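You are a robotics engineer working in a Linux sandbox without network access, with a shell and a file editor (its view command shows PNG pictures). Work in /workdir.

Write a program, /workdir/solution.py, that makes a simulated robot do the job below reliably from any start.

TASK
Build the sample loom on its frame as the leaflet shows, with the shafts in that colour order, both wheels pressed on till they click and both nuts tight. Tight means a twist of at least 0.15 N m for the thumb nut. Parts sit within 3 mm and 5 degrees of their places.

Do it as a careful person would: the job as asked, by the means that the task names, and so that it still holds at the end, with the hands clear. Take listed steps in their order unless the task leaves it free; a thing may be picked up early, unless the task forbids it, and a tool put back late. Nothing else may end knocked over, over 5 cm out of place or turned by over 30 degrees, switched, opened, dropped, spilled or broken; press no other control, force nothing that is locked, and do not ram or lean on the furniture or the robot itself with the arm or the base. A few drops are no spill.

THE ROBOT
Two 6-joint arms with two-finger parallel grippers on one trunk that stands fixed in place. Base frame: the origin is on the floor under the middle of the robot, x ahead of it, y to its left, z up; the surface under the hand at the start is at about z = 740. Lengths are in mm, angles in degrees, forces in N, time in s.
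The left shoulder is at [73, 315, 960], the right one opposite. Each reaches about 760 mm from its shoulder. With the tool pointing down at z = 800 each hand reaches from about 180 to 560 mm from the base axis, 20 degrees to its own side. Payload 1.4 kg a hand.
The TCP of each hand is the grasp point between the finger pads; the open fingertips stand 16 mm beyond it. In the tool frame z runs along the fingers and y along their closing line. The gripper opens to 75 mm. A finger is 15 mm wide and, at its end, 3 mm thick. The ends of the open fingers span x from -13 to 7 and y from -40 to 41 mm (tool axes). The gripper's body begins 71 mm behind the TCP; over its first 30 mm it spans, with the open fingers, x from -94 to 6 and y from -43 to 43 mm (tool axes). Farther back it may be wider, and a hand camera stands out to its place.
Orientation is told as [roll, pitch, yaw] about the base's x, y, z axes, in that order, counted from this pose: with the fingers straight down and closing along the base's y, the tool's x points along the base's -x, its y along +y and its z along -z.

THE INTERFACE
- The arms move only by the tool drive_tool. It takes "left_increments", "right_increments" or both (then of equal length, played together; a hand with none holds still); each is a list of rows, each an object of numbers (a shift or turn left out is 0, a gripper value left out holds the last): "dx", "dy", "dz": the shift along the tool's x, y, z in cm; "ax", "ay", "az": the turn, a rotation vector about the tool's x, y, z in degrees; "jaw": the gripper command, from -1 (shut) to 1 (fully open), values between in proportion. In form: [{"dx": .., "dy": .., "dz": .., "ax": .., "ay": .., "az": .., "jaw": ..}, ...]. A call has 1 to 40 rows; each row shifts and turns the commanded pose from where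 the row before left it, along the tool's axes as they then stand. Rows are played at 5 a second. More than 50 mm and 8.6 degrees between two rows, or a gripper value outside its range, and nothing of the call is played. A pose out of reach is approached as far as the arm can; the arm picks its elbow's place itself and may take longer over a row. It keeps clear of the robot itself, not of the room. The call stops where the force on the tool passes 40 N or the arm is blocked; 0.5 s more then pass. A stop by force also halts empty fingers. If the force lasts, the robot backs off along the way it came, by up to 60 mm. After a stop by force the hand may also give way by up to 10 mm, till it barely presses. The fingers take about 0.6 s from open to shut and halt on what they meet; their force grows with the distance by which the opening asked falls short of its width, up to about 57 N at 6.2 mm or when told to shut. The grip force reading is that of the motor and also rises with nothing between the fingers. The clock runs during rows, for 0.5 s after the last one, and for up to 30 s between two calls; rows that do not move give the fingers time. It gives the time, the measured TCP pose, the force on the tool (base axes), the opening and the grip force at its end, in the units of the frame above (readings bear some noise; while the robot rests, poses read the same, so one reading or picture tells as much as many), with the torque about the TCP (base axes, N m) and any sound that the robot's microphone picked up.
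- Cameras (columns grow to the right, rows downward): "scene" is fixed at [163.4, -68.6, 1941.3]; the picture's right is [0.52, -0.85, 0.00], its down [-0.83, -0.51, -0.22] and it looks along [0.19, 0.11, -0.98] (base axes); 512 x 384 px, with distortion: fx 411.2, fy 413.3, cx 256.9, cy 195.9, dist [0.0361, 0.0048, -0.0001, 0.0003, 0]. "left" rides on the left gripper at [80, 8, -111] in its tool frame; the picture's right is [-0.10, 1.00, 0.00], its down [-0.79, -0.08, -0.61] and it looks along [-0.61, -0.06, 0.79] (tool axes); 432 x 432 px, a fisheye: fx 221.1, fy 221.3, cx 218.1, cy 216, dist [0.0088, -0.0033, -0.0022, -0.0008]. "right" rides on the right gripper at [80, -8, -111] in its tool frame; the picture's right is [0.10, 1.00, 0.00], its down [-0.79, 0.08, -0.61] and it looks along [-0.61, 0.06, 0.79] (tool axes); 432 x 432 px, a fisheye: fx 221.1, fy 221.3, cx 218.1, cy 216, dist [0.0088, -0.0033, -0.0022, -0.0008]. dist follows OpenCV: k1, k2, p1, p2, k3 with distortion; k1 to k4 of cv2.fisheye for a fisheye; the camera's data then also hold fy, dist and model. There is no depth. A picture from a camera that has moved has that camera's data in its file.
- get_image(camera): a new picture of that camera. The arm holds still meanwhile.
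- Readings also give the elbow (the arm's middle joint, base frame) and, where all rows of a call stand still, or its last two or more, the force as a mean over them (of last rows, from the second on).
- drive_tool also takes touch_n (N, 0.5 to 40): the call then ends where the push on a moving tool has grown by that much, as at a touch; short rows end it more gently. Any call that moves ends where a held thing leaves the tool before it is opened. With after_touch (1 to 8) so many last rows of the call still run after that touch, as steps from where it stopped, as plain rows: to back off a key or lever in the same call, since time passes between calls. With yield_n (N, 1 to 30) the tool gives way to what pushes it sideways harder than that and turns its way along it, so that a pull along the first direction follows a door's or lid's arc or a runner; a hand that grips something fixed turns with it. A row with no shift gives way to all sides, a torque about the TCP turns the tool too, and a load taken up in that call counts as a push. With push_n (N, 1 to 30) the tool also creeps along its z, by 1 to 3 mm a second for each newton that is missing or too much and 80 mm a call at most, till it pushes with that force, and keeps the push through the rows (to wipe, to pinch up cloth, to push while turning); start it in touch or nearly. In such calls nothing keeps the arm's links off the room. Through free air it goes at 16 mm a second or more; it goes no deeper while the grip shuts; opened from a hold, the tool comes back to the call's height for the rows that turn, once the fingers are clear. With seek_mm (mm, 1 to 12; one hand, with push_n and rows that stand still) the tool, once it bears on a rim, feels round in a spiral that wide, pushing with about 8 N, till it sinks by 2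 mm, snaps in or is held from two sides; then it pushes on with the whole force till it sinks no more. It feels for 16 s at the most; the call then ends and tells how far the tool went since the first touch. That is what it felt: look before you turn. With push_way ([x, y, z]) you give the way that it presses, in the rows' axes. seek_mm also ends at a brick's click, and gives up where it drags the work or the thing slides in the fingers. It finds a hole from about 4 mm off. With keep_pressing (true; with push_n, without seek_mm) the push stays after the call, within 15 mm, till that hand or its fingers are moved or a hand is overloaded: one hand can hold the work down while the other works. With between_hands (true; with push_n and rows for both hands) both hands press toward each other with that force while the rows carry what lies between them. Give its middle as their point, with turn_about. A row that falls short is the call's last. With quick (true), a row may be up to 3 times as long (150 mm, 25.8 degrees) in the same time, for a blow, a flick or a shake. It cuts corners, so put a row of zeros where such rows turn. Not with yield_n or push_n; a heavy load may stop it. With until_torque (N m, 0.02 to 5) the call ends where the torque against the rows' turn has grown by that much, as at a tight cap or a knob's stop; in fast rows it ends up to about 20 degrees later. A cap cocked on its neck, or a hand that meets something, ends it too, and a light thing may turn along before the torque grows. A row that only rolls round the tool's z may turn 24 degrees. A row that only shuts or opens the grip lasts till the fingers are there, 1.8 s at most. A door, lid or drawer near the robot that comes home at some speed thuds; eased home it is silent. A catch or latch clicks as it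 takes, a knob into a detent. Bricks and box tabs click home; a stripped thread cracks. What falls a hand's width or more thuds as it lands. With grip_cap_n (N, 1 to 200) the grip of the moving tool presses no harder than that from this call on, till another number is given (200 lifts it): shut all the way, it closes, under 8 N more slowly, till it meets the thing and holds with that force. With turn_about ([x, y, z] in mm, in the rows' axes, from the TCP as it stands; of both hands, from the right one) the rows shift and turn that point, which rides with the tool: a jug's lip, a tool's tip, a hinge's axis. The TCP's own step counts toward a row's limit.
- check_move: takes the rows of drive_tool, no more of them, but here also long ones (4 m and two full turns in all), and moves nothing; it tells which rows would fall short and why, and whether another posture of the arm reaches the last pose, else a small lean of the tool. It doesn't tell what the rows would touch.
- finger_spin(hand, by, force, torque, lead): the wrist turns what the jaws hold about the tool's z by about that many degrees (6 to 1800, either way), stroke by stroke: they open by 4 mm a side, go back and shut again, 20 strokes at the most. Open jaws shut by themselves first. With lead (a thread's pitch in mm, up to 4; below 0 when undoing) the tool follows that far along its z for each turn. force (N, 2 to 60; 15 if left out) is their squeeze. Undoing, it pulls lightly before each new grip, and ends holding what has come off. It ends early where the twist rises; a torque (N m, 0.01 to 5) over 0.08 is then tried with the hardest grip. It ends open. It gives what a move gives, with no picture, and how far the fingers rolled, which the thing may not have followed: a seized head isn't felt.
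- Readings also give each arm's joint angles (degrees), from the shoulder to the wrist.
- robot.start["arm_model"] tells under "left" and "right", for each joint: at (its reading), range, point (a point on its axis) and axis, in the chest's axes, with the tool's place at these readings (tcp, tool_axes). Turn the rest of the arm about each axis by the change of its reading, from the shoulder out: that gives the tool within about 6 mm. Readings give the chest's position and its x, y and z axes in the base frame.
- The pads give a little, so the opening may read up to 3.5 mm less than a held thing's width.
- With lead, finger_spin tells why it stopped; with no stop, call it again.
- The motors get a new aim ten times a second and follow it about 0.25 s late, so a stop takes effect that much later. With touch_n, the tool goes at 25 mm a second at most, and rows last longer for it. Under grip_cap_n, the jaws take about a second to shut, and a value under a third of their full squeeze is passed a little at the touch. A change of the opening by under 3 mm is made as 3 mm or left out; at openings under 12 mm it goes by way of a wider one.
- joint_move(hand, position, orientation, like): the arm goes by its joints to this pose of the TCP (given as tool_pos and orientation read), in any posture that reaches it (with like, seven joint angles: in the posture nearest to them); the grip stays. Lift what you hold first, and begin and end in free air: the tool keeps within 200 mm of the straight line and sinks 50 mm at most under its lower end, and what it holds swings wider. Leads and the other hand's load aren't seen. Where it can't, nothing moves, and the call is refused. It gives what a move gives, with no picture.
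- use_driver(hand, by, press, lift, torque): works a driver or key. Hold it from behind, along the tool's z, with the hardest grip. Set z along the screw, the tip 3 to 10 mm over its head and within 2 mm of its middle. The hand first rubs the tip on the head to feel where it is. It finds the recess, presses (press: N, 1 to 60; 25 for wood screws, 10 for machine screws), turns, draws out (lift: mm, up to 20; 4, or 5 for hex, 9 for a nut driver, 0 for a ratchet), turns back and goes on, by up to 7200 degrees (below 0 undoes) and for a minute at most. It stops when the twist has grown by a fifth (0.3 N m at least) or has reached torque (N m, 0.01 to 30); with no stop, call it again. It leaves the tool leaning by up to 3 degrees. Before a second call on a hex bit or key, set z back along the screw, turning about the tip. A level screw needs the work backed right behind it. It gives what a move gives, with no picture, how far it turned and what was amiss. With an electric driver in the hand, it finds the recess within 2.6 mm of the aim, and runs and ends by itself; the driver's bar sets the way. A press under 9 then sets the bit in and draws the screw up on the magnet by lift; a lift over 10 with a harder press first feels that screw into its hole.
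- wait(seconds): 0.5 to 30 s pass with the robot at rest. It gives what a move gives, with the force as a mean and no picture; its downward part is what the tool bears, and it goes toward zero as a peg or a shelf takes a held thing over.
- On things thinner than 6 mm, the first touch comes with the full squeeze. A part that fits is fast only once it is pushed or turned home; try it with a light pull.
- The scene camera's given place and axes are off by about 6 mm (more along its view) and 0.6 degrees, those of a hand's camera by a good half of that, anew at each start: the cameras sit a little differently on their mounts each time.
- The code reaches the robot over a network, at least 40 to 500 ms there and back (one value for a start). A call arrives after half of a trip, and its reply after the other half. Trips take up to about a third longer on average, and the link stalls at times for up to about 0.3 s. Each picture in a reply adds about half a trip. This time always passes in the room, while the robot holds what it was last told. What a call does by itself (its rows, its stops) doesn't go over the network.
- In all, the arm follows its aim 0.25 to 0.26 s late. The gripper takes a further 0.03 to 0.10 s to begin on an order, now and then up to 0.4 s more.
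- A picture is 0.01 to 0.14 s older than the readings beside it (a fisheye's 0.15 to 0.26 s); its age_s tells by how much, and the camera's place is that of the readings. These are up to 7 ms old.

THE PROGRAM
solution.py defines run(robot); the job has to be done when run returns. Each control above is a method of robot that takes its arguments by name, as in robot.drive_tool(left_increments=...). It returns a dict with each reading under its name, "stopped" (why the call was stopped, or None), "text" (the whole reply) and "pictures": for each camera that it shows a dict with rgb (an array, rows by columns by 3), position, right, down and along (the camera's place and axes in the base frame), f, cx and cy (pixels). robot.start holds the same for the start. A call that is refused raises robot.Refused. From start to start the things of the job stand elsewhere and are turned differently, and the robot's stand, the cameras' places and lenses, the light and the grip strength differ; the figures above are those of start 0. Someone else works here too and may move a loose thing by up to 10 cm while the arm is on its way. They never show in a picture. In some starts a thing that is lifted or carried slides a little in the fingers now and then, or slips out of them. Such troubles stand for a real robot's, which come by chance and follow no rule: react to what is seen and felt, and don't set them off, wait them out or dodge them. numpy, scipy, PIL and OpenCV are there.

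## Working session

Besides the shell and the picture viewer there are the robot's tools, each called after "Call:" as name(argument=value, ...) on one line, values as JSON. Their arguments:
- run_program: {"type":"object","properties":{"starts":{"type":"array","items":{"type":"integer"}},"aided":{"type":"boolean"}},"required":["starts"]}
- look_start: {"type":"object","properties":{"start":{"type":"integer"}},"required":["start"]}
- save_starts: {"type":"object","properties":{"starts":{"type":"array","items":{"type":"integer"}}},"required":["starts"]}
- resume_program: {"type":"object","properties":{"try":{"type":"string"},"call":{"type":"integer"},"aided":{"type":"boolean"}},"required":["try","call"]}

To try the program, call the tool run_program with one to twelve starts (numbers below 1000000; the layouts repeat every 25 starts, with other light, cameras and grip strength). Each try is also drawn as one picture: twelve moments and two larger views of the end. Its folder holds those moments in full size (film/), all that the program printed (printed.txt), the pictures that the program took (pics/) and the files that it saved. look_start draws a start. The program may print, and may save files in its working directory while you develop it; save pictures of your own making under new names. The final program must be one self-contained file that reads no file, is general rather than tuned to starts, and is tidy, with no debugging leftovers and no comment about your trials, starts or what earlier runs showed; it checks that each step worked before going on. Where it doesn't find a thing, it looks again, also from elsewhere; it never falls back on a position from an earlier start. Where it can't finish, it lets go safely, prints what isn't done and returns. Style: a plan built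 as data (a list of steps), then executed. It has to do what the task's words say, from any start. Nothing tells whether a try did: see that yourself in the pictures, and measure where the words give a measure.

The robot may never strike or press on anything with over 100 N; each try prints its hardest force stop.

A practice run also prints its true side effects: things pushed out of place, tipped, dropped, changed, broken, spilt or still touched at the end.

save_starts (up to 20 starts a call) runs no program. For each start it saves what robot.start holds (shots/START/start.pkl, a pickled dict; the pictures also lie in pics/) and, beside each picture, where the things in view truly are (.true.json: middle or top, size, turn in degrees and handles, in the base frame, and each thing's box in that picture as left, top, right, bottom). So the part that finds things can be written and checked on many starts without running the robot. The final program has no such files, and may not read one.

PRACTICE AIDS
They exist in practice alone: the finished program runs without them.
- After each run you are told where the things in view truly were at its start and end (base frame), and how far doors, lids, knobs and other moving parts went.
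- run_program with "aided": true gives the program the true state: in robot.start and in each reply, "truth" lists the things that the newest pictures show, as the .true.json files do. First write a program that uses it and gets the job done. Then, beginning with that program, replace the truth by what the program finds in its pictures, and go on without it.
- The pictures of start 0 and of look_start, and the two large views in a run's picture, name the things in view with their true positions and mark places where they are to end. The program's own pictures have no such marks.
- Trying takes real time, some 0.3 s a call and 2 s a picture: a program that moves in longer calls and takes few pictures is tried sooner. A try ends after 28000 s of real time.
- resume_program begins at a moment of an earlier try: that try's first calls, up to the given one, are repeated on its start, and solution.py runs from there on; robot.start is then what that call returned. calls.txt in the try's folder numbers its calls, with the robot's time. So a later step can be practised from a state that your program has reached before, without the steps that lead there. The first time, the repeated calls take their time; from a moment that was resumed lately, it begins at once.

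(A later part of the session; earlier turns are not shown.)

```bash
cd /workdir; cat src/belief.py src/track.py src/search.py
```

```text
from kin import *
from vis import *
from kit import *

# ---------------------------------------------------------------- where things are, and how well that is known
def spread(shift, turn):
    """Standard deviations of a twist, from mm and degrees."""
    return np.r_[np.broadcast_to(shift, 3), np.broadcast_to(turn, 3) * DEG]


def adjoint(t):
    out = np.kron(np.eye(2), t[:3, :3])
    out[:3, 3:] = np.cross(t[:3, 3], t[:3, :3].T).T
    return out


class Belief:
    """One Gaussian over the errors of both arms and the poses of all things."""

    def __init__(self):
        self.cov = np.zeros((0, 0))
        self.members = []

    def enrol(self, member, sigma):
        start = len(self.cov)
        self.cov = np.pad(self.cov, (0, len(sigma)))
        slot = slice(start, len(self.cov))
        self.cov[slot, slot] = np.diag(sigma ** 2)
        self.members.append(member)
        return slot

    def correct(self, step):
        for member in self.members:
            member.correct(step[member.slot])

    def learn(self, gain, information):
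        cov = self.cov - gain @ (np.eye(len(information)) - np.linalg.inv(information)) @ gain.T
        self.cov = (cov + cov.T) / 2

    def save(self):
        return self.cov.copy(), [member.value.copy() for member in self.members]

    def restore(self, saved):
        self.cov = saved[0].copy()
        for member, value in zip(self.members, saved[1]):
            member.value = value.copy()

    def fade(self, slot, kept, sigma):
        self.cov[slot] *= kept
        self.cov[:, slot] *= kept
        self.cov[slot, slot] += np.diag(sigma ** 2)


class Thing:
    """A rigid thing whose pose (value) is counted from a parent: a fixture, an arm, or None for the room."""

    def __init__(self, belief, kind, shape, parent, place, sigma):
        self.belief, self.kind, self.shape, self.parent, self.value = belief, kind, shape, parent, place
        self.slot = belief.enrol(self, sigma)

    @property
    def place(self):
        return self.value if self.parent is None else self.parent.place @ self.value

    def correct(self, step):
        self.value = nudged(self.value, step)

    def sensitivity(self):
        """The thing's twist, in its own axes, for each error in the belief."""
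        out = np.zeros((6, len(self.belief.cov))) if self.parent is None else adjoint(inv(self.value)) @ self.parent.sensitivity()
        out[:, self.slot] += np.eye(6)
        return out

    def relative_to(self, other):
        local = inv(other.place) @ self.place
        return local, self.sensitivity() - adjoint(inv(local)) @ other.sensitivity()

    def put(self, parent, place, sigma, axes=np.eye(4)):
        self.parent, self.value = parent, place
        self.belief.fade(self.slot, 0, np.zeros(6))
        self.loosen(sigma, axes)

    def loosen(self, sigma, axes=np.eye(4)):
        """Add doubt; sigma holds for the given axes on the thing."""
        root = adjoint(axes) * sigma
        self.belief.cov[self.slot, self.slot] += root @ root.T


class ArmModel:
    """An arm's true tool pose: the read joint angles plus fixed offsets, sag under load, backlash and a drifting slack."""
    USUAL = np.array([[0] * 6, [0, 0.05, 0.045, 0.26, 0.42, 0], [-0.1, 0, 0, 0, -0.07, 0], [0] * 6]) * DEG
    DOUBT = np.array([[0.6, 0.8, 0.8, 1.2, 2.0, 5.0], [0.01, 0.025, 0.04, 0.12, 0.25, 0.1],
                      [0.05, 0.01, 0.01, 0.03, 0.05, 0.04], [0.07, 0.06, 0.07, 0.14, 0.15, 0.15]]) * DEG
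    MASSES = np.array([(0, 0, 0, 0), (1.3, 0, 0, 132), (0.95, 130, 0, 55), (0.45, 60, 0, 30), (0.35, 20, 0, 0), (0.75, 75, 0, -10)])

    def __init__(self, belief, hand):
        self.belief, self.hand, self.value = belief, hand, self.USUAL.ravel()
        self.slot = belief.enrol(self, self.DOUBT.ravel())
        self.q, self.play_state, self.opening, self.cached = np.zeros(6), np.zeros(6), 75.0, (None, None)
        s = SIDE[hand]
        axes = np.array([[0.0975 * s, 0.9953, 0], [-0.787, 0.077 * s, -0.6122], [-0.6093, 0.0597 * s, 0.7907]])
        mount = pose((80.3, -7.85 * s, -110.2), Rotation.from_matrix(axes.T).as_matrix())
        self.camera = Thing(belief, "camera", None, self, mount, spread((2.5, 2.5, 5.5), 0.4))

    def correct(self, step):
        self.value = self.value + step

    def take_reading(self, reply):
        """Joint angles, sharpened by the tool pose that is read with them."""
        hand, q = self.hand, np.delete(reply[self.hand + "_joint angles"], 2) * DEG
        turn = Rotation.from_euler("xyz", reply[hand + "_orientation"], degrees=True).as_matrix() @ POINTING_DOWN
        tool, weight = forward(hand, q), 1 / spread(0.1, 0.04)
        error = np.r_[reply[hand + "_tool_pos"] - tool[:3, 3], rotvec(turn @ tool[:3, :3].T)]
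        system = np.vstack([jacobian(hand, q) * weight[:, None], np.eye(6) / (0.04 * DEG)])
        q = q + np.linalg.lstsq(system, np.r_[error * weight, np.zeros(6)], rcond=None)[0]
        self.slacken(np.exp(-np.linalg.norm(q - self.q) / (25 * DEG)))
        self.play_state = np.clip(self.play_state + (q - self.q) / (0.11 * DEG), -1, 1)
        self.q, self.opening = q, reply[hand + "_gripper_width"]

    def slacken(self, kept):
        self.value = self.value * np.repeat([1, 1, 1, kept], 6)
        self.belief.fade(slice(self.slot.stop - 6, self.slot.stop), kept, self.DOUBT[3] * np.sqrt(1 - kept ** 2))

    def doubt(self, times):
        self.belief.fade(slice(self.slot.stop - 6, self.slot.stop), 1.0, self.DOUBT[3] * times)

    def burden(self, q):
        """The torque (N m) of the arm's own weight on each joint."""
        links, s = np.array(link_poses(self.hand, q)[:6]), SIDE[self.hand]
        axes = np.einsum("nij,nj->ni", links[:, :3, :3], [Z * s, Y, Y, Y, -Z * s, X * s])
        levers = (np.einsum("nij,nj->ni", links[:, :3, :3], self.MASSES[:, 1:]) + links[:, :3, 3]) - links[:, None, :3, 3]
        moments = (np.triu(np.tile(self.MASSES[:, 0], (6, 1)))[..., None] * levers).sum(1) * 9.81e-3
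        return moments[:, 0] * axes[:, 1] - moments[:, 1] * axes[:, 0]

    def error_terms(self, q):
        return np.c_[np.eye(6), np.diag(self.burden(q)), np.diag(self.play_state), np.eye(6)]

    @property
    def joints(self):
        """The true joint angles."""
        key = self.q.tobytes(), self.value.tobytes()
        if self.cached[0] != key:
            self.cached = key, self.q + self.error_terms(self.q) @ self.value
        return self.cached[1]

    @property
    def place(self):
        return forward(self.hand, self.joints)

    def sensitivity(self):
        out = np.zeros((6, len(self.belief.cov)))
        out[:, self.slot] = np.kron(np.eye(2), self.place[:3, :3].T) @ jacobian(self.hand, self.joints) @ self.error_terms(self.q)
        return out

    def solve(self, tool):
        return inverse(self.hand, tool, self.value[:6])

    def reading_at(self, joints):
        return joints - self.error_terms(joints) @ self.value
from belief import *
import collections

# ---------------------------------------------------------------- correcting the belief from a picture
EDGE_SIGMA, NO_MATCH, SAMPLES_PER_FACT = 0.45, 0.03, 5.0
PICTURE_NOISE = spread(0.12, 0.05)


def soft_match(offsets, suits, now, sigma):
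    """The pull (px) of nearby colour steps on each edge sample, and how far it is to be trusted."""
    error = offsets - now[:, None]
    weight = suits * np.exp(-0.5 * (error / sigma[:, None]) ** 2)
    total = weight.sum(1)
    return (weight * error).sum(1) / (total + 1e-9), total / (total + NO_MATCH)


def match_score(offsets, suits, now, sigma):
    return np.log1p((suits * np.exp(-0.5 * ((offsets - now[:, None]) / sigma) ** 2)).sum(1) / (3 * NO_MATCH)).sum()


def settle(rows, base, offsets, suits, z, width):
    """Anneal the unit Gaussian z so that the edges, shifted by base + rows z, lie on colour steps."""
    for k in range(int(np.log(max(width.max(), 1) / EDGE_SIGMA) / 0.35) + 3):
        sigma = np.hypot(EDGE_SIGMA, width * 0.7 ** k)
        pull, trust = soft_match(offsets, suits, base + rows @ z, sigma)
        weight = trust / sigma ** 2 / SAMPLES_PER_FACT
        information = np.eye(len(z)) + rows.T @ (rows * weight[:, None])
        z = z + np.linalg.solve(information, 1.3 * rows.T @ (weight * pull) - z)
    score = match_score(offsets, suits, base + rows @ z, 0.7) / SAMPLES_PER_FACT - z @ z / 2
    return score, z, information, trust


def promising(rows, base, offsets, suits, reach, rng, count=3):
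    """Likely values of z, bred from random draws that are scored against the colour steps."""
    some = rng.permutation(len(rows))[:350]
    grid = np.arange(-reach - 4, reach + 4.1, 0.5)
    draws = rng.normal(size=(2500, rows.shape[1]))
    for sigma, scatter in ((2.5, 0.35), (1.8, 0.2), (1.3, 0.1), (1.0, 0)):
        bumps = suits[some, :, None] * np.exp(-0.5 * ((grid - offsets[some, :, None]) / sigma) ** 2)
        table = np.log1p(bumps.sum(1) / (3 * NO_MATCH))
        cells = np.clip((base[some] + draws @ rows[some].T - grid[0]) * 2 + 0.5, 0, len(grid) - 1).astype(int)
        score = table[np.arange(len(some)), cells].sum(1) * len(rows) / len(some) / SAMPLES_PER_FACT - (draws ** 2).sum(1) / 4
        best = draws[np.argsort(-score)[:40]]
        draws = np.vstack([best, np.repeat(best, 25, 0) + scatter * rng.normal(size=(1000, rows.shape[1]))])
    picked = [best[0]]
    for z in best:
        if len(picked) < count and min(np.abs(rows @ (z - other)).mean() for other in picked) > 1.0:
            picked.append(z)
    return picked


def edge_biases(picture, edges):
    """Shifts (px) that many edges may share: the outlines of a material look swollen, or light bleeds into dark."""
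    own = edges["who"] == edges["body"][:, None]
    outward = (own[:, 0] * 1.0 - own[:, 1]) * np.hypot(0.15, 0.22 * picture.focal[0] / edges["range"])
    material = np.where(own[:, 0], *edges["material"].T)
    return np.c_[outward[:, None] * (material[:, None] == np.unique(material)), 0.15 * np.tanh(3 * edges["step"][:, 0])]


def linearised(belief, picture, camera, scene, wanted):
    """The wanted things' edges, their shifts (px) for each error in the belief and for a unit Gaussian z, and the errors for z."""
    edges = visible_edges(picture, camera.place, [(t.shape, t.place) for t in scene], [scene.index(t) for t in wanted])
    gradient, links = np.zeros((len(edges["body"]), 6 * len(wanted))), []
    for i, thing in enumerate(wanted):
        local, link = thing.relative_to(camera)
        pick = edges["body"] == scene.index(thing)
        gradient[pick, 6 * i:6 * i + 6] = edge_rows(picture, local, edges, pick)
        links.append(link)
    links = np.vstack(links)
    root = np.linalg.cholesky(links @ belief.cov @ links.T + np.diag(np.tile(PICTURE_NOISE, len(wanted)) ** 2))
    biases = edge_biases(picture, edges)
    gain = np.pad(np.linalg.solve(root, links @ belief.cov).T, ((0, 0), (0, biases.shape[1])))
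    return edges, gradient @ links, np.c_[gradient @ root, biases], gain


def boldness(edges):
    """How surely each edge sample should show."""
    strength = (edges["step"] ** 2 * (1, 3, 3)).sum(1)
    return np.maximum(strength / (strength + 0.35 ** 2), 0.15)


Fit = collections.namedtuple("Fit", "seen share each")


def track(belief, picture, camera, scene, wanted, need=0.4):
    """Fit the wanted things to a picture; the belief is kept as it was if less than need of their edges are found."""
    saved, done, rng = belief.save(), np.zeros(len(belief.cov)), np.random.default_rng(0)
    for attempt in range(4):
        edges, shifts, rows, gain = linearised(belief, picture, camera, scene, wanted)
        if len(rows) < 8:
            belief.restore(saved)
            return Fit(0, 0.0, {})
        base = -shifts @ done
        if attempt == 0:
            width = np.linalg.norm(rows, axis=1)
            reach = int(np.clip(3 * np.percentile(width, 85), 4, 26))
            offsets, suits = edge_candidates(picture, edges, reach, 3 + reach // 6)
            starts = [(np.zeros(rows.shape[1]), np.minimum(width, 4))]
            if reach > 4:
                starts += [(z, np.minimum(width, 1.5)) for z in promising(rows, base, offsets, suits, reach, rng)]
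        else:
            offsets, suits = edge_candidates(picture, edges, 5, 3)
            z = np.linalg.solve(np.eye(rows.shape[1]) + 4 * rows.T @ rows, -4 * rows.T @ base)
            starts = [(z, np.full(len(rows), min(1.2, 0.4 * moved)))]
        _, z, information, trust = max((settle(rows, base, offsets, suits, *start) for start in starts), key=lambda fit: fit[0])
        belief.correct(gain @ z - done)
        done, moved = gain @ z, np.percentile(np.abs(base + rows @ z), 90)
        if moved < 1.5:
            break
    found = np.clip(NO_MATCH * trust / (1 - trust) / 0.2, 0, 1)
    seen, hits = (np.bincount(edges["body"], boldness(edges) * weight, len(scene)) for weight in (1, found))
    fit = Fit(seen.sum(), hits.sum() / seen.sum(), {thing: Fit(n, k / n, {}) for thing, n, k in zip(scene, seen, hits) if n > 0})
    if fit.share < need:
        belief.restore(saved)
    else:
        belief.learn(gain, information)
    picture.fits.append((edges, found, base + rows @ z))
    return fit
from hand import *
import itertools

# ---------------------------------------------------------------- looking for a thing over a wide area
def outline_scores(picture, camera, edges, points, shifts):
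    """How well the picture shows these edge samples (at points in the room) when moved by each shift."""
    pixels = picture.project(apply(inv(camera), points + shifts[:, None]))
    sides = np.stack([picture.sample(picture.coarse, pixels + s * edges["normal"]) for s in both(2.2)], 2)
    step = sides[:, :, 1] - sides[:, :, 0]
    strength = (step * step * (1, 3, 3)).sum(2)
    own = edges["who"] >= 0
    misfit = ((((sides - edges["look"]) / (0.7, 0.16, 0.2)) ** 2).sum(3) * own).sum(2) / np.maximum(own.sum(1), 1)
    in_view = picture.clearance(pixels) > 2
    return (in_view * strength / (strength + 0.25 ** 2) / (1 + (misfit / 4) ** 2)).sum(1) / np.maximum(in_view.sum(1), 0.7 * len(points))


def likely_places(picture, camera, root, group, stances, region):
    """Places for root, with its group, best first, from stances (poses over the origin) shifted within the region (table axes)."""
    found, rng, cell = [], np.random.default_rng(0), 90.0
    kept = root.parent, root.value
    fine = np.stack(np.meshgrid(*[np.arange(-cell / 2, cell / 2, 5.0)] * 2, [0]), -1).reshape(-1, 3)
    for x in np.arange(region[0][0], region[0][1], cell) + cell / 2:
        for y in np.arange(region[1][0], region[1][1], cell) + cell / 2:
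            for stance in stances:
                root.parent, root.value = None, shifted(stance, (x, y, 0))
                bodies = [(t.shape, t.place) for t in group]
                edges = visible_edges(picture, camera, bodies, range(len(group)), 4.0, clip=False)
                some = rng.permutation(len(edges["body"]))[:110]
                if len(some) >= 8:
                    edges = {name: values[some] for name, values in edges.items()}
                    points = np.array([apply(bodies[b][1], p) for b, p in zip(edges["body"], edges["point"])])
                    scores = outline_scores(picture, camera, edges, points, fine)
                    found += [(scores[i], shifted(root.value, fine[i])) for i in np.argsort(-scores)[:6]]
    root.parent, root.value = kept
    corners = []
    for score, place in sorted(found, key=lambda f: -f[0]):
        if all(np.abs(apply(place, root.shape.bounds) - other).max() > 12 for other in corners):
            corners.append(apply(place, root.shape.bounds))
            yield place


def search(belief, picture, camera, scene, table, root, group, stances, region, sigma, need):
    """Put root on the table where the picture shows it best, give or take sigma. Gives the fit if it is good enough, else None."""
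    before, parent, best = belief.save(), root.parent, (0, None)
    others = [(thing.shape, thing.place) for thing in scene if thing not in group and thing.kind not in ("tray", "rack")]
    places = likely_places(picture, inv(table.value) @ camera.place, root, group, stances, region)
    for place in itertools.islice((p for p in places if clearance(as_balls(apply(table.value @ p, root.shape.skin), -4), others) > 0), 6):
        root.put(table, place, sigma, pose(turn=place[:3, :3].T))
        fit = track(belief, picture, camera, scene, group, need)
        share = fit.share * fit.seen / (fit.seen + 3)
        if share > best[0]:
            best = share, belief.save(), fit
        belief.restore(before)
    picture.share = best[0]
    if best[0] < need:
        root.parent = parent
        return None
    belief.restore(best[1])
    return best[2]
```

Call:
run_program(starts=[26,30,27,29,38,48,32])

```text
start 26: the program ran to its end; ended at 4849 s after 1792 calls; force stops 0; side effects: none; picture: runs/033_start26/film.png
truly, at the start (base frame, mm): heddle shaft middle [397.0, 292.0, 846.0], turned -93.0 degrees; heddle shaft middle [439.0, 290.0, 846.0], turned -93.0 degrees; heddle shaft middle [481.0, 288.0, 846.0], turned -93.0 degrees; heddle shaft middle [523.0, 285.0, 846.0], turned -93.0 degrees; reed middle [355.0, 294.0, 798.0], turned -93.0 degrees; castle post middle [606.0, 369.0, 848.0], turned -93.0 degrees; beater arm middle [603.0, 314.0, 818.0], turned -93.0 degrees; castle post middle [597.0, 204.0, 848.0], turned 87.0 degrees; beater arm middle [600.0, 259.0, 818.0], turned 87.0 degrees; apron roller middle [341.0, -387.0, 767.0], turned 180.0 degrees; cross beam middle [456.0, -380.0, 757.0], turned -90.0 degrees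; apron roller middle [401.0, -387.0, 767.0], turned 180.0 degrees; cross beam middle [508.0, -380.0, 757.0], turned -90.0 degrees; beater cap middle [561.0, -380.0, 765.0], turned -90.0 degrees; castle top middle [634.0, -380.0, 764.0], turned -90.0 degrees; ratchet wheel middle [369.0, 154.0, 772.0], turned -3.0 degrees
truly, at the end (base frame, mm): heddle shaft middle [470.0, -49.0, 909.0], turned -92.0 degrees; heddle shaft middle [488.0, -51.0, 909.0], turned -92.0 degrees; heddle shaft middle [506.0, -51.0, 909.0], turned -92.0 degrees; heddle shaft middle [524.0, -51.0, 909.0], turned -92.0 degrees; reed middle [344.0, 296.0, 798.0], turned -94.0 degrees; castle post middle [501.0, 64.0, 888.0], turned -90.0 degrees; beater arm middle [412.0, 63.0, 857.0], turned -90.0 degrees; castle post middle [494.0, -163.0, 911.0], turned 90.0 degrees; beater arm middle [412.0, -163.0, 857.0], turned 89.0 degrees; apron roller middle [370.0, -60.0, 798.0], turned 0.0 degrees; cross beam middle [334.0, -49.0, 849.0], turned -90.0 degrees; apron roller middle [590.0, -57.0, 798.0], turned 0.0 degrees; cross beam middle [654.0, -61.0, 805.0], turned 78.0 degrees; beater cap middle [413.0, -49.0, 927.0], turned 90.0 degrees; castle top middle [499.0, -48.0, 979.0], turned -91.0 degrees; ratchet wheel middle [370.0, -189.0, 798.0], turned 0.0 degrees
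UNDONE {'back wheel': 'found no way to hold it that reaches its place', 'back beam': 'found no way to hold it that reaches its place', 'right post': 'found no way to hold it that reaches its place', 'right nut': 'did not find it', 'left nut': 'found no way to turn it', 'reed': 'found no way to hold it that reaches its place'}

start 30: the program ran to its end; ended at 8511 s after 2394 calls; force stops 0; side effects: none; picture: runs/033_start30/film.png
truly, at the start (base frame, mm): heddle shaft middle [325.0, 225.0, 846.0], turned -89.0 degrees; heddle shaft middle [367.0, 226.0, 846.0], turned -89.0 degrees; heddle shaft middle [409.0, 227.0, 846.0], turned -89.0 degrees; heddle shaft middle [451.0, 228.0, 846.0], turned -89.0 degrees; reed middle [283.0, 224.0, 798.0], turned -89.0 degrees; castle post middle [527.0, 317.0, 848.0], turned -89.0 degrees; beater arm middle [528.0, 262.0, 818.0], turned -89.0 degrees; castle post middle [530.0, 152.0, 848.0], turned 91.0 degrees; beater arm middle [529.0, 207.0, 818.0], turned 91.0 degrees; apron roller middle [291.0, -436.0, 767.0], turned -180.0 degrees; cross beam middle [406.0, -430.0, 757.0], turned -90.0 degrees; apron roller middle [351.0, -436.0, 767.0], turned -180.0 degrees; cross beam middle [458.0, -430.0, 757.0], turned -90.0 degrees; beater cap middle [511.0, -430.0, 765.0], turned -90.0 degrees; castle top middle [670.0, -429.0, 756.0], turned 177.0 degrees; ratchet wheel middle [307.0, 85.0, 772.0], turned 1.0 degrees
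truly, at the end (base frame, mm): heddle shaft middle [423.0, -100.0, 909.0], turned -90.0 degrees; heddle shaft middle [441.0, -100.0, 909.0], turned -90.0 degrees; heddle shaft middle [459.0, -100.0, 909.0], turned -90.0 degrees; heddle shaft middle [477.0, -100.0, 909.0], turned -90.0 degrees; reed middle [361.0, -101.0, 861.0], turned -90.0 degrees; castle post middle [451.0, 12.0, 888.0], turned -90.0 degrees; beater arm middle [362.0, 13.0, 857.0], turned -90.0 degrees; castle post middle [450.0, -213.0, 888.0], turned 90.0 degrees; beater arm middle [362.0, -213.0, 857.0], turned 90.0 degrees; apron roller middle [320.0, -107.0, 798.0], turned 0.0 degrees; cross beam middle [406.0, -430.0, 757.0], turned -90.0 degrees; apron roller middle [540.0, -107.0, 798.0], turned 0.0 degrees; cross beam middle [458.0, -430.0, 757.0], turned -90.0 degrees; beater cap middle [363.0, -101.0, 927.0], turned 90.0 degrees; castle top middle [450.0, -100.0, 966.0], turned -90.0 degrees; ratchet wheel middle [320.0, -236.0, 798.0], turned 0.0 degrees
UNDONE {'back beam': 'did not find it', 'front beam': 'it is not where it was'}

start 27: the program ran to its end; ended at 4263 s after 1728 calls; force stops 0; side effects: none; picture: runs/033_start27/film.png
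truly, at the start (base frame, mm): heddle shaft middle [375.0, 220.0, 846.0], turned -92.0 degrees; heddle shaft middle [417.0, 218.0, 846.0], turned -92.0 degrees; heddle shaft middle [459.0, 216.0, 846.0], turned -92.0 degrees; heddle shaft middle [501.0, 214.0, 846.0], turned -92.0 degrees; reed middle [333.0, 222.0, 798.0], turned -92.0 degrees; castle post middle [582.0, 299.0, 848.0], turned -92.0 degrees; beater arm middle [580.0, 244.0, 818.0], turned -92.0 degrees; castle post middle [575.0, 134.0, 848.0], turned 88.0 degrees; beater arm middle [578.0, 189.0, 818.0], turned 88.0 degrees; apron roller middle [341.0, -437.0, 767.0], turned 180.0 degrees; cross beam middle [456.0, -430.0, 757.0], turned -90.0 degrees; apron roller middle [401.0, -437.0, 767.0], turned 180.0 degrees; cross beam middle [508.0, -430.0, 757.0], turned -90.0 degrees; beater cap middle [561.0, -430.0, 765.0], turned -90.0 degrees; castle top middle [634.0, -430.0, 764.0], turned -90.0 degrees; ratchet wheel middle [348.0, 81.0, 772.0], turned -2.0 degrees
truly, at the end (base frame, mm): heddle shaft middle [472.0, -101.0, 909.0], turned -90.0 degrees; heddle shaft middle [491.0, -101.0, 909.0], turned -90.0 degrees; heddle shaft middle [509.0, -101.0, 909.0], turned -90.0 degrees; heddle shaft middle [527.0, -101.0, 909.0], turned -90.0 degrees; reed middle [412.0, -99.0, 861.0], turned -90.0 degrees; castle post middle [500.0, 13.0, 887.0], turned -90.0 degrees; beater arm middle [412.0, 13.0, 857.0], turned -90.0 degrees; castle post middle [499.0, -213.0, 887.0], turned 90.0 degrees; beater arm middle [412.0, -213.0, 857.0], turned 89.0 degrees; apron roller middle [369.0, -108.0, 798.0], turned 0.0 degrees; cross beam middle [332.0, -100.0, 849.0], turned 90.0 degrees; apron roller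 middle [589.0, -110.0, 798.0], turned 0.0 degrees; cross beam middle [630.0, -100.0, 849.0], turned 90.0 degrees; beater cap middle [586.0, -486.0, 767.0], turned 72.0 degrees; castle top middle [500.0, -100.0, 966.0], turned -90.0 degrees; ratchet wheel middle [334.0, 91.0, 772.0], turned -91.0 degrees
UNDONE {'back wheel': 'found no way to hold it that reaches its place', 'right nut': 'found no way to hold it that reaches its place', 'beater cap': 'found no way to hold it that reaches its place'}

start 29: the program ran to its end; ended at 8212 s after 2411 calls; force stops 0; side effects: sl cap on the floor; picture: runs/033_start29/film.png
truly, at the start (base frame, mm): heddle shaft middle [266.0, 227.0, 846.0], turned -91.0 degrees; heddle shaft middle [308.0, 226.0, 846.0], turned -91.0 degrees; heddle shaft middle [350.0, 225.0, 846.0], turned -91.0 degrees; heddle shaft middle [392.0, 223.0, 846.0], turned -91.0 degrees; reed middle [224.0, 228.0, 798.0], turned -91.0 degrees; castle post middle [472.0, 310.0, 848.0], turned -91.0 degrees; beater arm middle [471.0, 255.0, 818.0], turned -91.0 degrees; castle post middle [468.0, 145.0, 848.0], turned 89.0 degrees; beater arm middle [470.0, 200.0, 818.0], turned 89.0 degrees; apron roller middle [241.0, -437.0, 767.0], turned 180.0 degrees; cross beam middle [356.0, -430.0, 757.0], turned -90.0 degrees; apron roller middle [301.0, -437.0, 767.0], turned 180.0 degrees; cross beam middle [408.0, -430.0, 757.0], turned -90.0 degrees; beater cap middle [461.0, -430.0, 765.0], turned -90.0 degrees; castle top middle [534.0, -430.0, 764.0], turned -90.0 degrees; ratchet wheel middle [242.0, 87.0, 772.0], turned -1.0 degrees
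truly, at the end (base frame, mm): heddle shaft middle [373.0, -100.0, 909.0], turned -90.0 degrees; heddle shaft middle [391.0, -100.0, 909.0], turned -90.0 degrees; heddle shaft middle [746.0, -449.0, 746.0], turned 147.0 degrees; heddle shaft middle [427.0, -100.0, 909.0], turned -90.0 degrees; reed middle [313.0, -99.0, 861.0], turned -90.0 degrees; castle post middle [400.0, 13.0, 888.0], turned -90.0 degrees; beater arm middle [312.0, 14.0, 857.0], turned -92.0 degrees; castle post middle [400.0, -212.0, 888.0], turned 90.0 degrees; beater arm middle [312.0, -212.0, 857.0], turned 90.0 degrees; apron roller middle [271.0, -107.0, 798.0], turned 0.0 degrees; cross beam middle [356.0, -430.0, 757.0], turned -90.0 degrees; apron roller middle [490.0, -107.0, 798.0], turned 0.0 degrees; cross beam middle [532.0, -99.0, 849.0], turned -90.0 degrees; beater cap middle [-433.0, -640.0, 12.0], turned -7.0 degrees; castle top middle [401.0, -99.0, 966.0], turned -90.0 degrees; ratchet wheel middle [270.0, -236.0, 798.0], turned 0.0 degrees
UNDONE {'front beam': 'did not find it', 'green shaft': 'found no way to hold it that reaches its place', 'beater cap': 'did not find it'}

start 38: the program ran to its end; ended at 2850 s after 1335 calls; force stops 0; side effects: none; picture: runs/033_start38/film.png
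truly, at the start (base frame, mm): heddle shaft middle [385.0, 178.0, 846.0], turned -92.0 degrees; heddle shaft middle [427.0, 177.0, 846.0], turned -92.0 degrees; heddle shaft middle [469.0, 176.0, 846.0], turned -92.0 degrees; heddle shaft middle [511.0, 174.0, 846.0], turned -92.0 degrees; reed middle [343.0, 180.0, 798.0], turned -92.0 degrees; castle post middle [592.0, 259.0, 848.0], turned -92.0 degrees; beater arm middle [590.0, 204.0, 818.0], turned -92.0 degrees; castle post middle [586.0, 94.0, 848.0], turned 88.0 degrees; beater arm middle [588.0, 149.0, 818.0], turned 88.0 degrees; apron roller middle [337.0, -474.0, 767.0], turned 179.0 degrees; cross beam middle [452.0, -469.0, 757.0], turned -91.0 degrees; apron roller middle [397.0, -474.0, 767.0], turned 179.0 degrees; cross beam middle [504.0, -470.0, 757.0], turned -91.0 degrees; beater cap middle [557.0, -470.0, 765.0], turned -91.0 degrees; castle top middle [630.0, -471.0, 764.0], turned -91.0 degrees; ratchet wheel middle [359.0, 39.0, 772.0], turned -2.0 degrees
truly, at the end (base frame, mm): heddle shaft middle [473.0, -149.0, 909.0], turned -90.0 degrees; heddle shaft middle [491.0, -149.0, 909.0], turned -90.0 degrees; heddle shaft middle [509.0, -149.0, 909.0], turned -90.0 degrees; heddle shaft middle [526.0, -149.0, 909.0], turned -90.0 degrees; reed middle [412.0, -149.0, 861.0], turned -90.0 degrees; castle post middle [500.0, -37.0, 887.0], turned -90.0 degrees; beater arm middle [412.0, -37.0, 857.0], turned -90.0 degrees; castle post middle [500.0, -263.0, 887.0], turned 89.0 degrees; beater arm middle [412.0, -263.0, 857.0], turned 89.0 degrees; apron roller middle [370.0, -157.0, 798.0], turned 0.0 degrees; cross beam middle [333.0, -150.0, 849.0], turned 90.0 degrees; apron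 roller middle [590.0, -157.0, 798.0], turned 0.0 degrees; cross beam middle [631.0, -150.0, 849.0], turned -90.0 degrees; beater cap middle [412.0, -149.0, 927.0], turned 90.0 degrees; castle top middle [501.0, -151.0, 966.0], turned -90.0 degrees; ratchet wheel middle [370.0, -286.0, 798.0], turned 0.0 degrees
UNDONE {'left nut': 'found no way to hold it that reaches its place'}

start 48: the program ran to its end; ended at 4320 s after 1710 calls; force stops 0; side effects: none; picture: runs/033_start48/film.png
truly, at the start (base frame, mm): heddle shaft middle [381.0, 220.0, 846.0], turned -90.0 degrees; heddle shaft middle [423.0, 220.0, 846.0], turned -90.0 degrees; heddle shaft middle [465.0, 219.0, 846.0], turned -90.0 degrees; heddle shaft middle [507.0, 219.0, 846.0], turned -90.0 degrees; reed middle [339.0, 220.0, 798.0], turned -90.0 degrees; castle post middle [585.0, 307.0, 848.0], turned -90.0 degrees; beater arm middle [585.0, 252.0, 818.0], turned -90.0 degrees; castle post middle [585.0, 142.0, 848.0], turned 90.0 degrees; beater arm middle [585.0, 197.0, 818.0], turned 90.0 degrees; apron roller middle [341.0, -436.0, 767.0], turned -180.0 degrees; cross beam middle [456.0, -430.0, 757.0], turned -90.0 degrees; apron roller middle [401.0, -436.0, 767.0], turned -180.0 degrees; cross beam middle [508.0, -430.0, 757.0], turned -90.0 degrees; beater cap middle [561.0, -430.0, 765.0], turned -90.0 degrees; castle top middle [634.0, -430.0, 764.0], turned -90.0 degrees; ratchet wheel middle [360.0, 80.0, 772.0], turned 0.0 degrees
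truly, at the end (base frame, mm): heddle shaft middle [478.0, -145.0, 909.0], turned -87.0 degrees; heddle shaft middle [496.0, -143.0, 909.0], turned -87.0 degrees; heddle shaft middle [513.0, -143.0, 909.0], turned -87.0 degrees; heddle shaft middle [532.0, -143.0, 909.0], turned -87.0 degrees; reed middle [526.0, -119.0, 988.0], turned -91.0 degrees; castle post middle [499.0, -31.0, 887.0], turned -87.0 degrees; beater arm middle [411.0, -35.0, 857.0], turned -87.0 degrees; castle post middle [510.0, -257.0, 887.0], turned 93.0 degrees; beater arm middle [422.0, -261.0, 857.0], turned 92.0 degrees; apron roller middle [375.0, -158.0, 798.0], turned 3.0 degrees; cross beam middle [338.0, -152.0, 849.0], turned 93.0 degrees; apron roller middle [594.0, -146.0, 798.0], turned 3.0 degrees; cross beam middle [635.0, -137.0, 849.0], turned 93.0 degrees; beater cap middle [416.0, -148.0, 927.0], turned 93.0 degrees; castle top middle [505.0, -145.0, 966.0], turned -87.0 degrees; ratchet wheel middle [381.0, -286.0, 798.0], turned 3.0 degrees
UNDONE {'right nut': 'did not find it', 'reed': 'found no way to hold it that reaches its place'}

start 32: the program ran to its end; ended at 2493 s after 969 calls; force stops 0; side effects: sl post on the floor; picture: runs/033_start32/film.png
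truly, at the start (base frame, mm): heddle shaft middle [313.0, 166.0, 846.0], turned -89.0 degrees; heddle shaft middle [355.0, 167.0, 846.0], turned -89.0 degrees; heddle shaft middle [397.0, 168.0, 846.0], turned -89.0 degrees; heddle shaft middle [439.0, 168.0, 846.0], turned -89.0 degrees; reed middle [271.0, 166.0, 798.0], turned -89.0 degrees; castle post middle [516.0, 258.0, 848.0], turned -89.0 degrees; beater arm middle [516.0, 203.0, 818.0], turned -89.0 degrees; castle post middle [518.0, 93.0, 848.0], turned 91.0 degrees; beater arm middle [517.0, 148.0, 818.0], turned 91.0 degrees; apron roller middle [291.0, -486.0, 767.0], turned -180.0 degrees; cross beam middle [406.0, -480.0, 757.0], turned -90.0 degrees; apron roller middle [351.0, -486.0, 767.0], turned -180.0 degrees; cross beam middle [458.0, -480.0, 757.0], turned -90.0 degrees; beater cap middle [511.0, -480.0, 765.0], turned -90.0 degrees; castle top middle [584.0, -480.0, 764.0], turned -90.0 degrees; ratchet wheel middle [294.0, 26.0, 772.0], turned 1.0 degrees
truly, at the end (base frame, mm): heddle shaft middle [313.0, 167.0, 846.0], turned -89.0 degrees; heddle shaft middle [355.0, 167.0, 846.0], turned -89.0 degrees; heddle shaft middle [397.0, 168.0, 846.0], turned -89.0 degrees; heddle shaft middle [444.0, 173.0, 846.0], turned -89.0 degrees; reed middle [271.0, 166.0, 798.0], turned -89.0 degrees; castle post middle [494.0, -75.0, 887.0], turned -102.0 degrees; beater arm middle [408.0, -57.0, 857.0], turned -102.0 degrees; castle post middle [4.0, -507.0, 12.0], turned 89.0 degrees; beater arm middle [540.0, 90.0, 789.0], turned 62.0 degrees; apron roller middle [342.0, -169.0, 798.0], turned -12.0 degrees; cross beam middle [308.0, -152.0, 849.0], turned 78.0 degrees; apron roller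 middle [558.0, -213.0, 798.0], turned -12.0 degrees; cross beam middle [497.0, -198.0, 791.0], turned -70.0 degrees; beater cap middle [510.0, -483.0, 765.0], turned -91.0 degrees; castle top middle [584.0, -484.0, 764.0], turned -90.0 degrees; ratchet wheel middle [316.0, -295.0, 798.0], turned -12.0 degrees
UNDONE {'back beam': 'found no way to hold it that reaches its place', 'right post': 'found no way to hold it that reaches its place', 'blue shaft': 'not begun', 'green shaft': 'not begun', 'yellow shaft': 'not begun', 'red shaft': 'not begun', 'castle top': 'not begun', 'right nut': 'not begun', 'right beater arm': 'found no way to hold it that reaches its place', 'reed': 'not begun', 'beater cap': 'not begun'}
```

```bash
cd /workdir; awk 'NR%12==0' /tmp/mem.log; for d in runs/033*; do echo "## $d"; grep -e '===' -e TROUBLE -e '>>' -e amiss $d/log.txt | sed -e 's/ joi .*//' -e 's/  */ /g' -e 's/ real .*//' -e 's/=== \(.*\) call \([0-9]*\) t \([0-9]*\)/\n\1 \2 \3s:/' -e 's/ [0-9]*s TROUBLE//' -e 's/found no way to hold it that reaches its place/NOWAY/' -e 's/>> drive_tool//' | tr '\n' '|' | sed -e 's/||/\n/g' | awk '{ if (NF>5 || $0 ~ /:.+/) print }' | cut -c1-420; done
```

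```text
11:33:03 MemAvailable:    3183260 kB 1.10 1.50 0.99 2/164 10494
11:45:03 MemAvailable:    3107744 kB 1.03 0.82 0.87 3/165 10690
11:57:03 MemAvailable:    3161048 kB 0.95 1.37 1.25 3/164 10887
12:09:03 MemAvailable:    3094904 kB 0.96 1.12 1.20 4/164 11082
12:21:03 MemAvailable:    3045304 kB 2.22 1.30 1.10 2/165 11279
12:33:04 MemAvailable:    3005148 kB 3.59 3.06 2.11 6/164 11474
12:45:04 MemAvailable:    3145756 kB 1.86 2.25 2.38 2/159 11678
12:57:05 MemAvailable:    3233840 kB 1.20 1.85 2.15 3/153 11882
13:09:05 MemAvailable:    3280840 kB 1.01 1.18 1.62 3/153 12076
13:21:06 MemAvailable:    3228348 kB 1.66 1.16 1.27 5/154 12272
13:33:06 MemAvailable:    3401916 kB 0.92 1.65 1.60 2/146 12477
13:45:06 MemAvailable:    3487148 kB 0.36 0.60 1.01 2/138 12690
13:57:06 MemAvailable:    3492336 kB 0.49 0.65 0.82 1/140 12887
14:09:06 MemAvailable:    3474968 kB 0.56 0.87 0.93 2/139 13082
14:21:07 MemAvailable:    3472432 kB 1.06 0.97 0.92 3/138 13277
14:33:07 MemAvailable:    3491868 kB 1.34 1.13 1.03 3/138 13471
## runs/033_start26
|front roller 43 112s:| 99 it does not sit in its place
front wheel 192 437s:|  heard: snap
back wheel 296 715s:| 363 it is not where it was| 393 did not find it| 411 it is not where it was| 452 did not find it| 455 NOWAY| 455 NOWAY| 455 NOWAY| 455 NOWAY
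back beam 455 1159s:| 533 it does not sit in its place| 586 it does not sit in its place| 586 NOWAY| 586 NOWAY| 586 NOWAY| 586 NOWAY| 586 NOWAY| 586 NOWAY
castle top 1004 2435s:|1013 it is not where it was|1027 it is not where it was|1048 it is not where it was|1060 it is not where it was|1071 it is not where it was|1089 it is not where it was|1102 it is not where it was
right nut 1160 2791s:|  right hand out of reach, approached as far as the arm can: row 17 (row 17: the arm would meet the other arm; short by 1.0 mm and 5.0 degrees)|1212 the right arm was stopped: out of reach| >> stopped drive_tool stopped in row 9 (right hand): the held thing left the tool; the commanded pose is now the measured one|1220 the right arm was stopped: stopped in row 9 (right hand): the held thing left
left nut 1397 3797s:|1435 NOWAY|1437 NOWAY|1439 NOWAY|1441 NOWAY|1443 NOWAY|1444 NOWAY|1445 NOWAY|1445 NOWAY
reed 1549 4196s:|1549 NOWAY|1551 NOWAY|1553 NOWAY|1555 NOWAY|1557 NOWAY|1559 NOWAY|1561 NOWAY|1563 NOWAY
beater cap 1565 4241s:|1578 the right hand does not hold it (opening 18 mm)
review 1630 4393s:|amiss ['right post', 'blue shaft', 'castle top']
back wheel 1708 4596s:|1708 NOWAY|1708 NOWAY|1708 NOWAY|1708 NOWAY|1708 NOWAY|1708 NOWAY|1708 NOWAY|1708 NOWAY
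back beam 1708 4596s:|1708 NOWAY|1708 NOWAY|1708 NOWAY|1708 NOWAY|1708 NOWAY|1708 NOWAY|1708 NOWAY|1708 NOWAY
right post 1708 4596s:|1708 NOWAY|1708 NOWAY|1708 NOWAY|1708 NOWAY|1708 NOWAY|1708 NOWAY|1708 NOWAY|1708 NOWAY
left nut 1708 4596s:|1724 NOWAY|1724 NOWAY|1724 NOWAY|1724 NOWAY|1724 NOWAY|1781 found no way to turn it|1783 found no way to turn it|1785 found no way to turn it
reed 1787 4817s:|1787 NOWAY|1788 NOWAY|1788 NOWAY|1788 NOWAY|1788 NOWAY|1788 NOWAY|1788 NOWAY|1788 NOWAY
end 1792 4849s:|
## runs/033_start27
front wheel 126 268s:| 149 the right hand does not hold it (opening 0 mm)| 200 did not find it| 242 it is not where it was| 285 it is not where it was|  heard: snap
back wheel 360 965s:| 365 it is not where it was| 405 did not find it| 443 NOWAY| 443 NOWAY| 443 NOWAY| 443 NOWAY| 443 NOWAY| 443 NOWAY
castle top 988 2434s:| 996 it is not where it was|1022 it is not where it was|1050 it is not where it was|1060 it is not where it was|1071 it is not where it was|1099 it is not where it was|1112 it is not where it was
right nut 1172 2858s:|1193 the right hand does not hold it (opening 0 mm)|1219 the right hand does not hold it (opening 0 mm)|1243 NOWAY|1243 NOWAY|1243 NOWAY|1243 NOWAY|1243 NOWAY|1243 NOWAY
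left nut 1243 3084s:|1273 the left hand does not hold it (opening 8 mm)
reed 1580 3867s:|1603 the right hand does not hold it (opening 0 mm)
beater cap 1660 4038s:|1675 the right hand does not hold it (opening 23 mm)|1697 the right hand does not hold it (opening 23 mm)|1710 NOWAY|1710 NOWAY|1710 NOWAY|1710 NOWAY|1710 NOWAY|1710 NOWAY
review 1710 4164s:|amiss []
back wheel 1727 4228s:|1727 NOWAY|1727 NOWAY|1727 NOWAY|1727 NOWAY|1727 NOWAY|1727 NOWAY|1727 NOWAY|1727 NOWAY
right nut 1727 4228s:|1727 NOWAY|1727 NOWAY|1727 NOWAY|1727 NOWAY|1727 NOWAY|1727 NOWAY|1727 NOWAY|1727 NOWAY
beater cap 1727 4228s:|1727 NOWAY|1727 NOWAY|1727 NOWAY|1727 NOWAY|1727 NOWAY|1727 NOWAY|1727 NOWAY|1727 NOWAY
end 1728 4262s:|
## runs/033_start29
front wheel 154 423s:|  heard: snap
back wheel 211 543s:|  heard: snap
front beam 311 718s:| 318 it is not where it was| 409 it would not go in| 473 it would not go in| 527 it would not go in| 592 it would not go in| 680 it would not go in| 736 it would not go in| 794 it would not go in
blue shaft 890 2043s:| 911 something held up the right arm
green shaft 942 2139s:| 958 found no free way for the left arm| 992 something held up the right arm| 994 something held up the right arm| 997 something held up the right arm|1000 something held up the right arm|1007 something held up the right arm|1009 something held up the right arm|1011 something held up the right arm
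yellow shaft 1013 2332s:|1013 found no free way for the right arm|1013 found no free way for the right arm|1013 found no free way for the right arm|1019 something held up the right arm|1025 something held up the right arm|  heard: thud|1038 it is not where it was| >> stopped drive_tool stopped in row 17 (right hand): the held thing left the tool; the commanded pose is now the measured one|1047 the right arm was stopp
castle top 1171 2660s:|  heard: thud
left nut 1369 3108s:| >> stopped drive_tool stopped in row 15 (right hand): the held thing left the tool; the commanded pose is now the measured one|1522 the right arm was stopped: stopped in row 15 (right hand): the held thing left the tool; the commanded pose is now the measured one
beater cap 1707 3765s:|1715 it is not where it was|1756 the right hand does not hold it (opening 23 mm)|  heard: thud|1776 the right hand does not hold it (opening 18 mm)|  heard: thud| >> wait heard: thud|1802 did not find it|1826 did not find it|1850 did not find it|1874 did not find it|1898 did not find it
review 1898 4834s:|amiss []
front beam 1913 4902s:|1938 did not find it|1965 did not find it|1989 did not find it|2016 did not find it|2040 did not find it|2064 did not find it|2089 did not find it|2113 did not find it
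green shaft 2113 6238s:|2148 did not find it|2188 did not find it|2209 NOWAY|2209 NOWAY|2209 NOWAY|2209 NOWAY|2209 NOWAY|2209 NOWAY
beater cap 2209 6760s:|2235 did not find it|2263 did not find it|2287 did not find it|2311 did not find it|2335 did not find it|2360 did not find it|2384 did not find it|2409 did not find it
end 2411 8212s:|
## runs/033_start30
front wheel 155 317s:|  heard: snap
back wheel 275 613s:|  heard: snap
back beam 341 751s:| 347 it is not where it was| 383 did not find it| 416 did not find it| 443 did not find it| 473 did not find it| 517 the second hand missed it| 542 the second hand missed it| 567 the second hand missed it
front beam 576 1792s:| 581 it is not where it was| 611 did not find it| 642 did not find it| 678 did not find it| 689 it is not where it was| 718 did not find it| 724 it is not where it was| 754 did not find it
red shaft 1119 3571s:|1141 something held up the left arm|1143 something held up the left arm|1145 something held up the left arm|1147 something held up the left arm
right nut 1229 3812s:|1234 something held up the right arm|1285 something held up the left arm|1288 something held up the left arm| >> stopped drive_tool stopped in row 13 (right hand): the held thing left the tool; the commanded pose is now the measured one|1384 the right arm was stopped: stopped in row 13 (right hand): the held thing left the tool; the commanded pose is now the measured one
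left nut 1406 4237s:|1437 something held up the left arm|1441 something held up the left arm|1444 something held up the left arm|1479 something held up the left arm|1484 something held up the left arm|1487 something held up the left arm|1493 something held up the left arm|1496 something held up the left arm
left beater arm 1496 4420s:|1515 something held up the left arm
beater cap 1646 4720s:|1656 it is not where it was|1689 did not find it
review 1790 5244s:|amiss []
back beam 1817 5307s:|1846 did not find it|1870 did not find it|1900 did not find it|1927 did not find it|1952 did not find it|1977 did not find it|2002 did not find it|2029 did not find it
front beam 2029 6720s:|2056 did not find it|2083 did not find it|2107 did not find it|2133 did not find it|2163 did not find it|2189 did not find it|2219 it is not where it was|2268 it is not where it was
end 2394 8511s:|
## runs/033_start32
|front roller 43 100s:| >> stopped drive_tool stopped in row 4 (right hand): the held thing left the tool; the commanded pose is now the measured one| 57 the right arm was stopped: stopped in row 4 (right hand): the held thing left the tool; the commanded pose is now the measured one
front wheel 148 295s:|  heard: snap
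back wheel 294 623s:|  heard: snap
back beam 356 758s:| 434 it does not sit in its place| 443 NOWAY| 443 NOWAY| 443 NOWAY| 443 NOWAY| 443 NOWAY| 443 NOWAY| 443 NOWAY
right post 528 1119s:| >> stopped drive_tool stopped in row 11 (right hand): the held thing left the tool; the commanded pose is now the measured one| 544 the right arm was stopped: stopped in row 11 (right hand): the held thing left the tool; the commanded pose is now the measured one|  heard: thud, thud| 575 NOWAY| 575 NOWAY| 575 NOWAY| 575 NOWAY| 575 NOWAY| 575 NOWAY| 575 NOWAY
left nut 575 1282s:| 636 something held up the left arm| 642 it is not on its stud|  heard: thud
right beater arm 855 1951s:|  heard: thud| >> stopped drive_tool stopped in row 9 (left hand): the held thing left the tool; the commanded pose is now the measured one| 874 the left arm was stopped: stopped in row 9 (left hand): the held thing left the tool; the commanded pose is now the measured one| 921 did not find it| 958 NOWAY| 958 NOWAY| 958 NOWAY| 958 NOWAY| 958 NOWAY| 958 NOWAY
review 958 2424s:|amiss []
back beam 968 2457s:| 968 NOWAY| 968 NOWAY| 968 NOWAY| 968 NOWAY| 968 NOWAY| 968 NOWAY| 968 NOWAY| 968 NOWAY
right post 968 2457s:| 968 NOWAY| 968 NOWAY| 968 NOWAY| 968 NOWAY| 968 NOWAY| 968 NOWAY| 968 NOWAY| 968 NOWAY
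right beater arm 968 2457s:| 968 NOWAY| 968 NOWAY| 968 NOWAY| 968 NOWAY| 968 NOWAY| 968 NOWAY| 968 NOWAY| 968 NOWAY
end 969 2492s:|
## runs/033_start38
front wheel 132 261s:|  heard: snap|  right hand out of reach, approached as far as the arm can: row 1 (row 1: the arm can't take that pose from this posture; short by 0.0 mm and 3.0 degrees)| 197 the right arm was stopped: out of reach
back wheel 200 413s:|  heard: snap
green shaft 604 1184s:|  right hand out of reach, approached as far as the arm can: row 3 (row 3: the arm would meet the other arm; short by 3.0 mm and 0.0 degrees)| 668 the right arm was stopped: out of reach
left nut 1016 2105s:|1045 the left hand does not hold it (opening 0 mm)|1094 the left hand does not hold it (opening 0 mm)|1124 NOWAY|1124 NOWAY|1124 NOWAY|1124 NOWAY|1124 NOWAY|1124 NOWAY
review 1304 2770s:|amiss []
left nut 1334 2832s:|1334 NOWAY|1334 NOWAY|1334 NOWAY|1334 NOWAY|1334 NOWAY|1334 NOWAY|1334 NOWAY|1334 NOWAY
end 1335 2850s:|
## runs/033_start48
front wheel 129 259s:|  heard: snap
back wheel 195 408s:|  heard: snap
right nut 837 1676s:| 907 it does not sit in its place| 923 something held up the right arm| 951 did not find it| 977 did not find it|1004 did not find it|1009 something held up the right arm|1033 did not find it|1057 did not find it
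left nut 1057 2500s:|  left hand out of reach, approached as far as the arm can: row 3 (row 3: the arm can't take that pose from this posture; short by 13.0 mm and 2.0 degrees)|1116 the left arm was stopped: out of reach|1234 the jaws missed it| >> stopped drive_tool stopped in row 1 (right hand): the held thing left the tool; the commanded pose is now the measured one|1250 the right arm was stopped: stopped in row 1
reed 1379 3238s:|1422 a move is out of the right arm's reach|1422 a move is out of the right arm's reach|1422 a move is out of the right arm's reach|1422 a move is out of the right arm's reach|1422 a move is out of the right arm's reach|1422 a move is out of the right arm's reach|1422 a move is out of the right arm's reach|1422 a move is out of the right arm's reach
review 1459 3401s:|amiss []
right nut 1492 3487s:|1518 did not find it|1544 did not find it|1575 did not find it|1597 did not find it|1623 did not find it|1651 did not find it|1685 did not find it|1709 did not find it
reed 1709 4299s:|1709 NOWAY|1709 NOWAY|1709 NOWAY|1709 NOWAY|1709 NOWAY|1709 NOWAY|1709 NOWAY|1709 NOWAY
end 1710 4320s:|
```

```bash
cd /workdir; for d in runs/033*; do grep -e '=== review' -e '=== end' $d/log.txt | cut -c1-200; done; grep '===' runs/033_start38/log.txt | sed -e 's/ joi.*//' ; cat t12.py; cat sh2.py
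```

```text
=== review call 1630 t 4393 real 7181 cpu 1011 joi 4/8/6 dri 888/4485/3921 wai 319/563/466 get 419/765/0
=== end call 1792 t 4849 real 7948 cpu 1184 joi 4/8/6 dri 981/4913/4331 wai 351/612/512 get 456/825/0
=== review call 1710 t 4164 real 7217 cpu 900 joi 2/2/2 dri 982/4796/3750 wai 317/509/411 get 409/650/0
=== end call 1728 t 4262 real 7599 cpu 1138 joi 2/2/2 dri 992/4860/3844 wai 321/513/417 get 413/656/0
=== review call 1898 t 4834 real 9181 cpu 1840 joi 4/6/5 dri 1147/6010/4493 wai 315/425/336 get 432/552/0
=== end call 2411 t 8212 real 16229 cpu 5562 joi 4/6/5 dri 1340/8672/7700 wai 475/593/507 get 592/767/0
=== review call 1790 t 5244 real 10262 cpu 2849 joi 3/5/3 dri 983/5504/4791 wai 350/531/451 get 454/691/0
=== end call 2394 t 8511 real 18515 cpu 6390 joi 3/5/3 dri 1281/9456/7863 wai 503/768/644 get 607/933/0
=== review call 958 t 2424 real 4383 cpu 786 joi 5/10/7 dri 537/2661/2200 wai 180/270/217 get 236/336/0
=== end call 969 t 2492 real 4551 cpu 841 joi 5/10/7 dri 542/2721/2265 wai 183/274/220 get 239/341/0
=== review call 1304 t 2770 real 5124 cpu 334 joi 4/4/4 dri 756/3746/2496 wai 227/372/270 get 317/465/0
=== end call 1335 t 2850 real 5260 cpu 358 joi 4/4/4 dri 771/3805/2566 wai 235/380/280 get 325/475/0
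=== review call 1459 t 3401 real 6423 cpu 720 joi 4/6/4 dri 828/4282/3045 wai 268/493/352 get 359/536/0
=== end call 1710 t 4320 real 7683 cpu 1152 joi 4/6/4 dri 951/4895/3888 wai 332/554/429 get 423/620/0
=== front roller call 43 t 101 real 144 cpu 33
=== back roller call 89 t 185 real 255 cpu 39
=== front wheel call 132 t 261 real 362 cpu 45
=== back wheel call 200 t 413 real 583 cpu 73
=== back beam call 267 t 545 real 762 cpu 86
=== front beam call 338 t 689 real 1046 cpu 102
=== left post call 378 t 759 real 1171 cpu 108
=== right post call 415 t 827 real 1300 cpu 116
=== blue shaft call 526 t 1039 real 1689 cpu 134
=== green shaft call 604 t 1184 real 1963 cpu 146
=== yellow shaft call 701 t 1394 real 2381 cpu 163
=== red shaft call 779 t 1552 real 2663 cpu 173
=== castle top call 828 t 1651 real 2867 cpu 180
=== right nut call 873 t 1748 real 3047 cpu 191
=== left nut call 1016 t 2105 real 3827 cpu 211
=== left beater arm call 1124 t 2404 real 4337 cpu 286
=== right beater arm call 1169 t 2493 real 4529 cpu 297
=== reed call 1220 t 2595 real 4767 cpu 309
=== beater cap call 1262 t 2676 real 4946 cpu 320
=== review call 1304 t 2770 real 5124 cpu 334
=== left nut call 1334 t 2832 real 5212 cpu 346
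=== end call 1335 t 2850 real 5260 cpu 358
import sys; sys.path.insert(0,'/workdir')
from t8 import *
import glob
exec(open('devrun.py').read())
def load(run,call,b=None):
    b=b or Builder(R);s,hands=pickle.load(open(f'runs/{run}/o/{call:04d}.pkl','rb'));restore(b,s)
    return b,[b.arms[h] for h in hands],[Picture(b.arms[h].lens,functools.partial(hands_mask,arm=b.arms[h])) for h in hands]
def calls(run): return sorted(int(f[-8:-4]) for f in glob.glob(f'runs/{run}/o/*.pkl'))
def tiles(T,cols,s=0.5,name='v/a.png'):
    T=[cv2.resize(t,None,fx=s,fy=s,interpolation=cv2.INTER_AREA) for t in T]
    while len(T)%cols: T.append(T[0]*0)
    cv2.imwrite(name,np.vstack([np.hstack(T[i:i+cols]) for i in range(0,len(T),cols)]))
import sys,cv2,numpy as np
run=sys.argv[1];ims=[cv2.imread(f'runs/{run}/o/{int(c):04d}.jpg') for c in sys.argv[2].split(',')]
s=float(sys.argv[3]) if len(sys.argv)>3 else 0.6
cols=int(sys.argv[4]) if len(sys.argv)>4 else 2
tiles=[]
for c,im in zip(sys.argv[2].split(','),ims):
    for k in range(im.shape[1]//864):
        t=cv2.resize(im[:,k*864:(k+1)*864],None,fx=s,fy=s,interpolation=cv2.INTER_AREA);cv2.putText(t,f'{c}.{k}',(4,16),0,0.55,(0,255,255),2);tiles.append(t)
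while len(tiles)%cols: tiles.append(tiles[0]*0)
cv2.imwrite('v/a.png',np.vstack([np.hstack(tiles[i:i+cols]) for i in range(0,len(tiles),cols)]))
```

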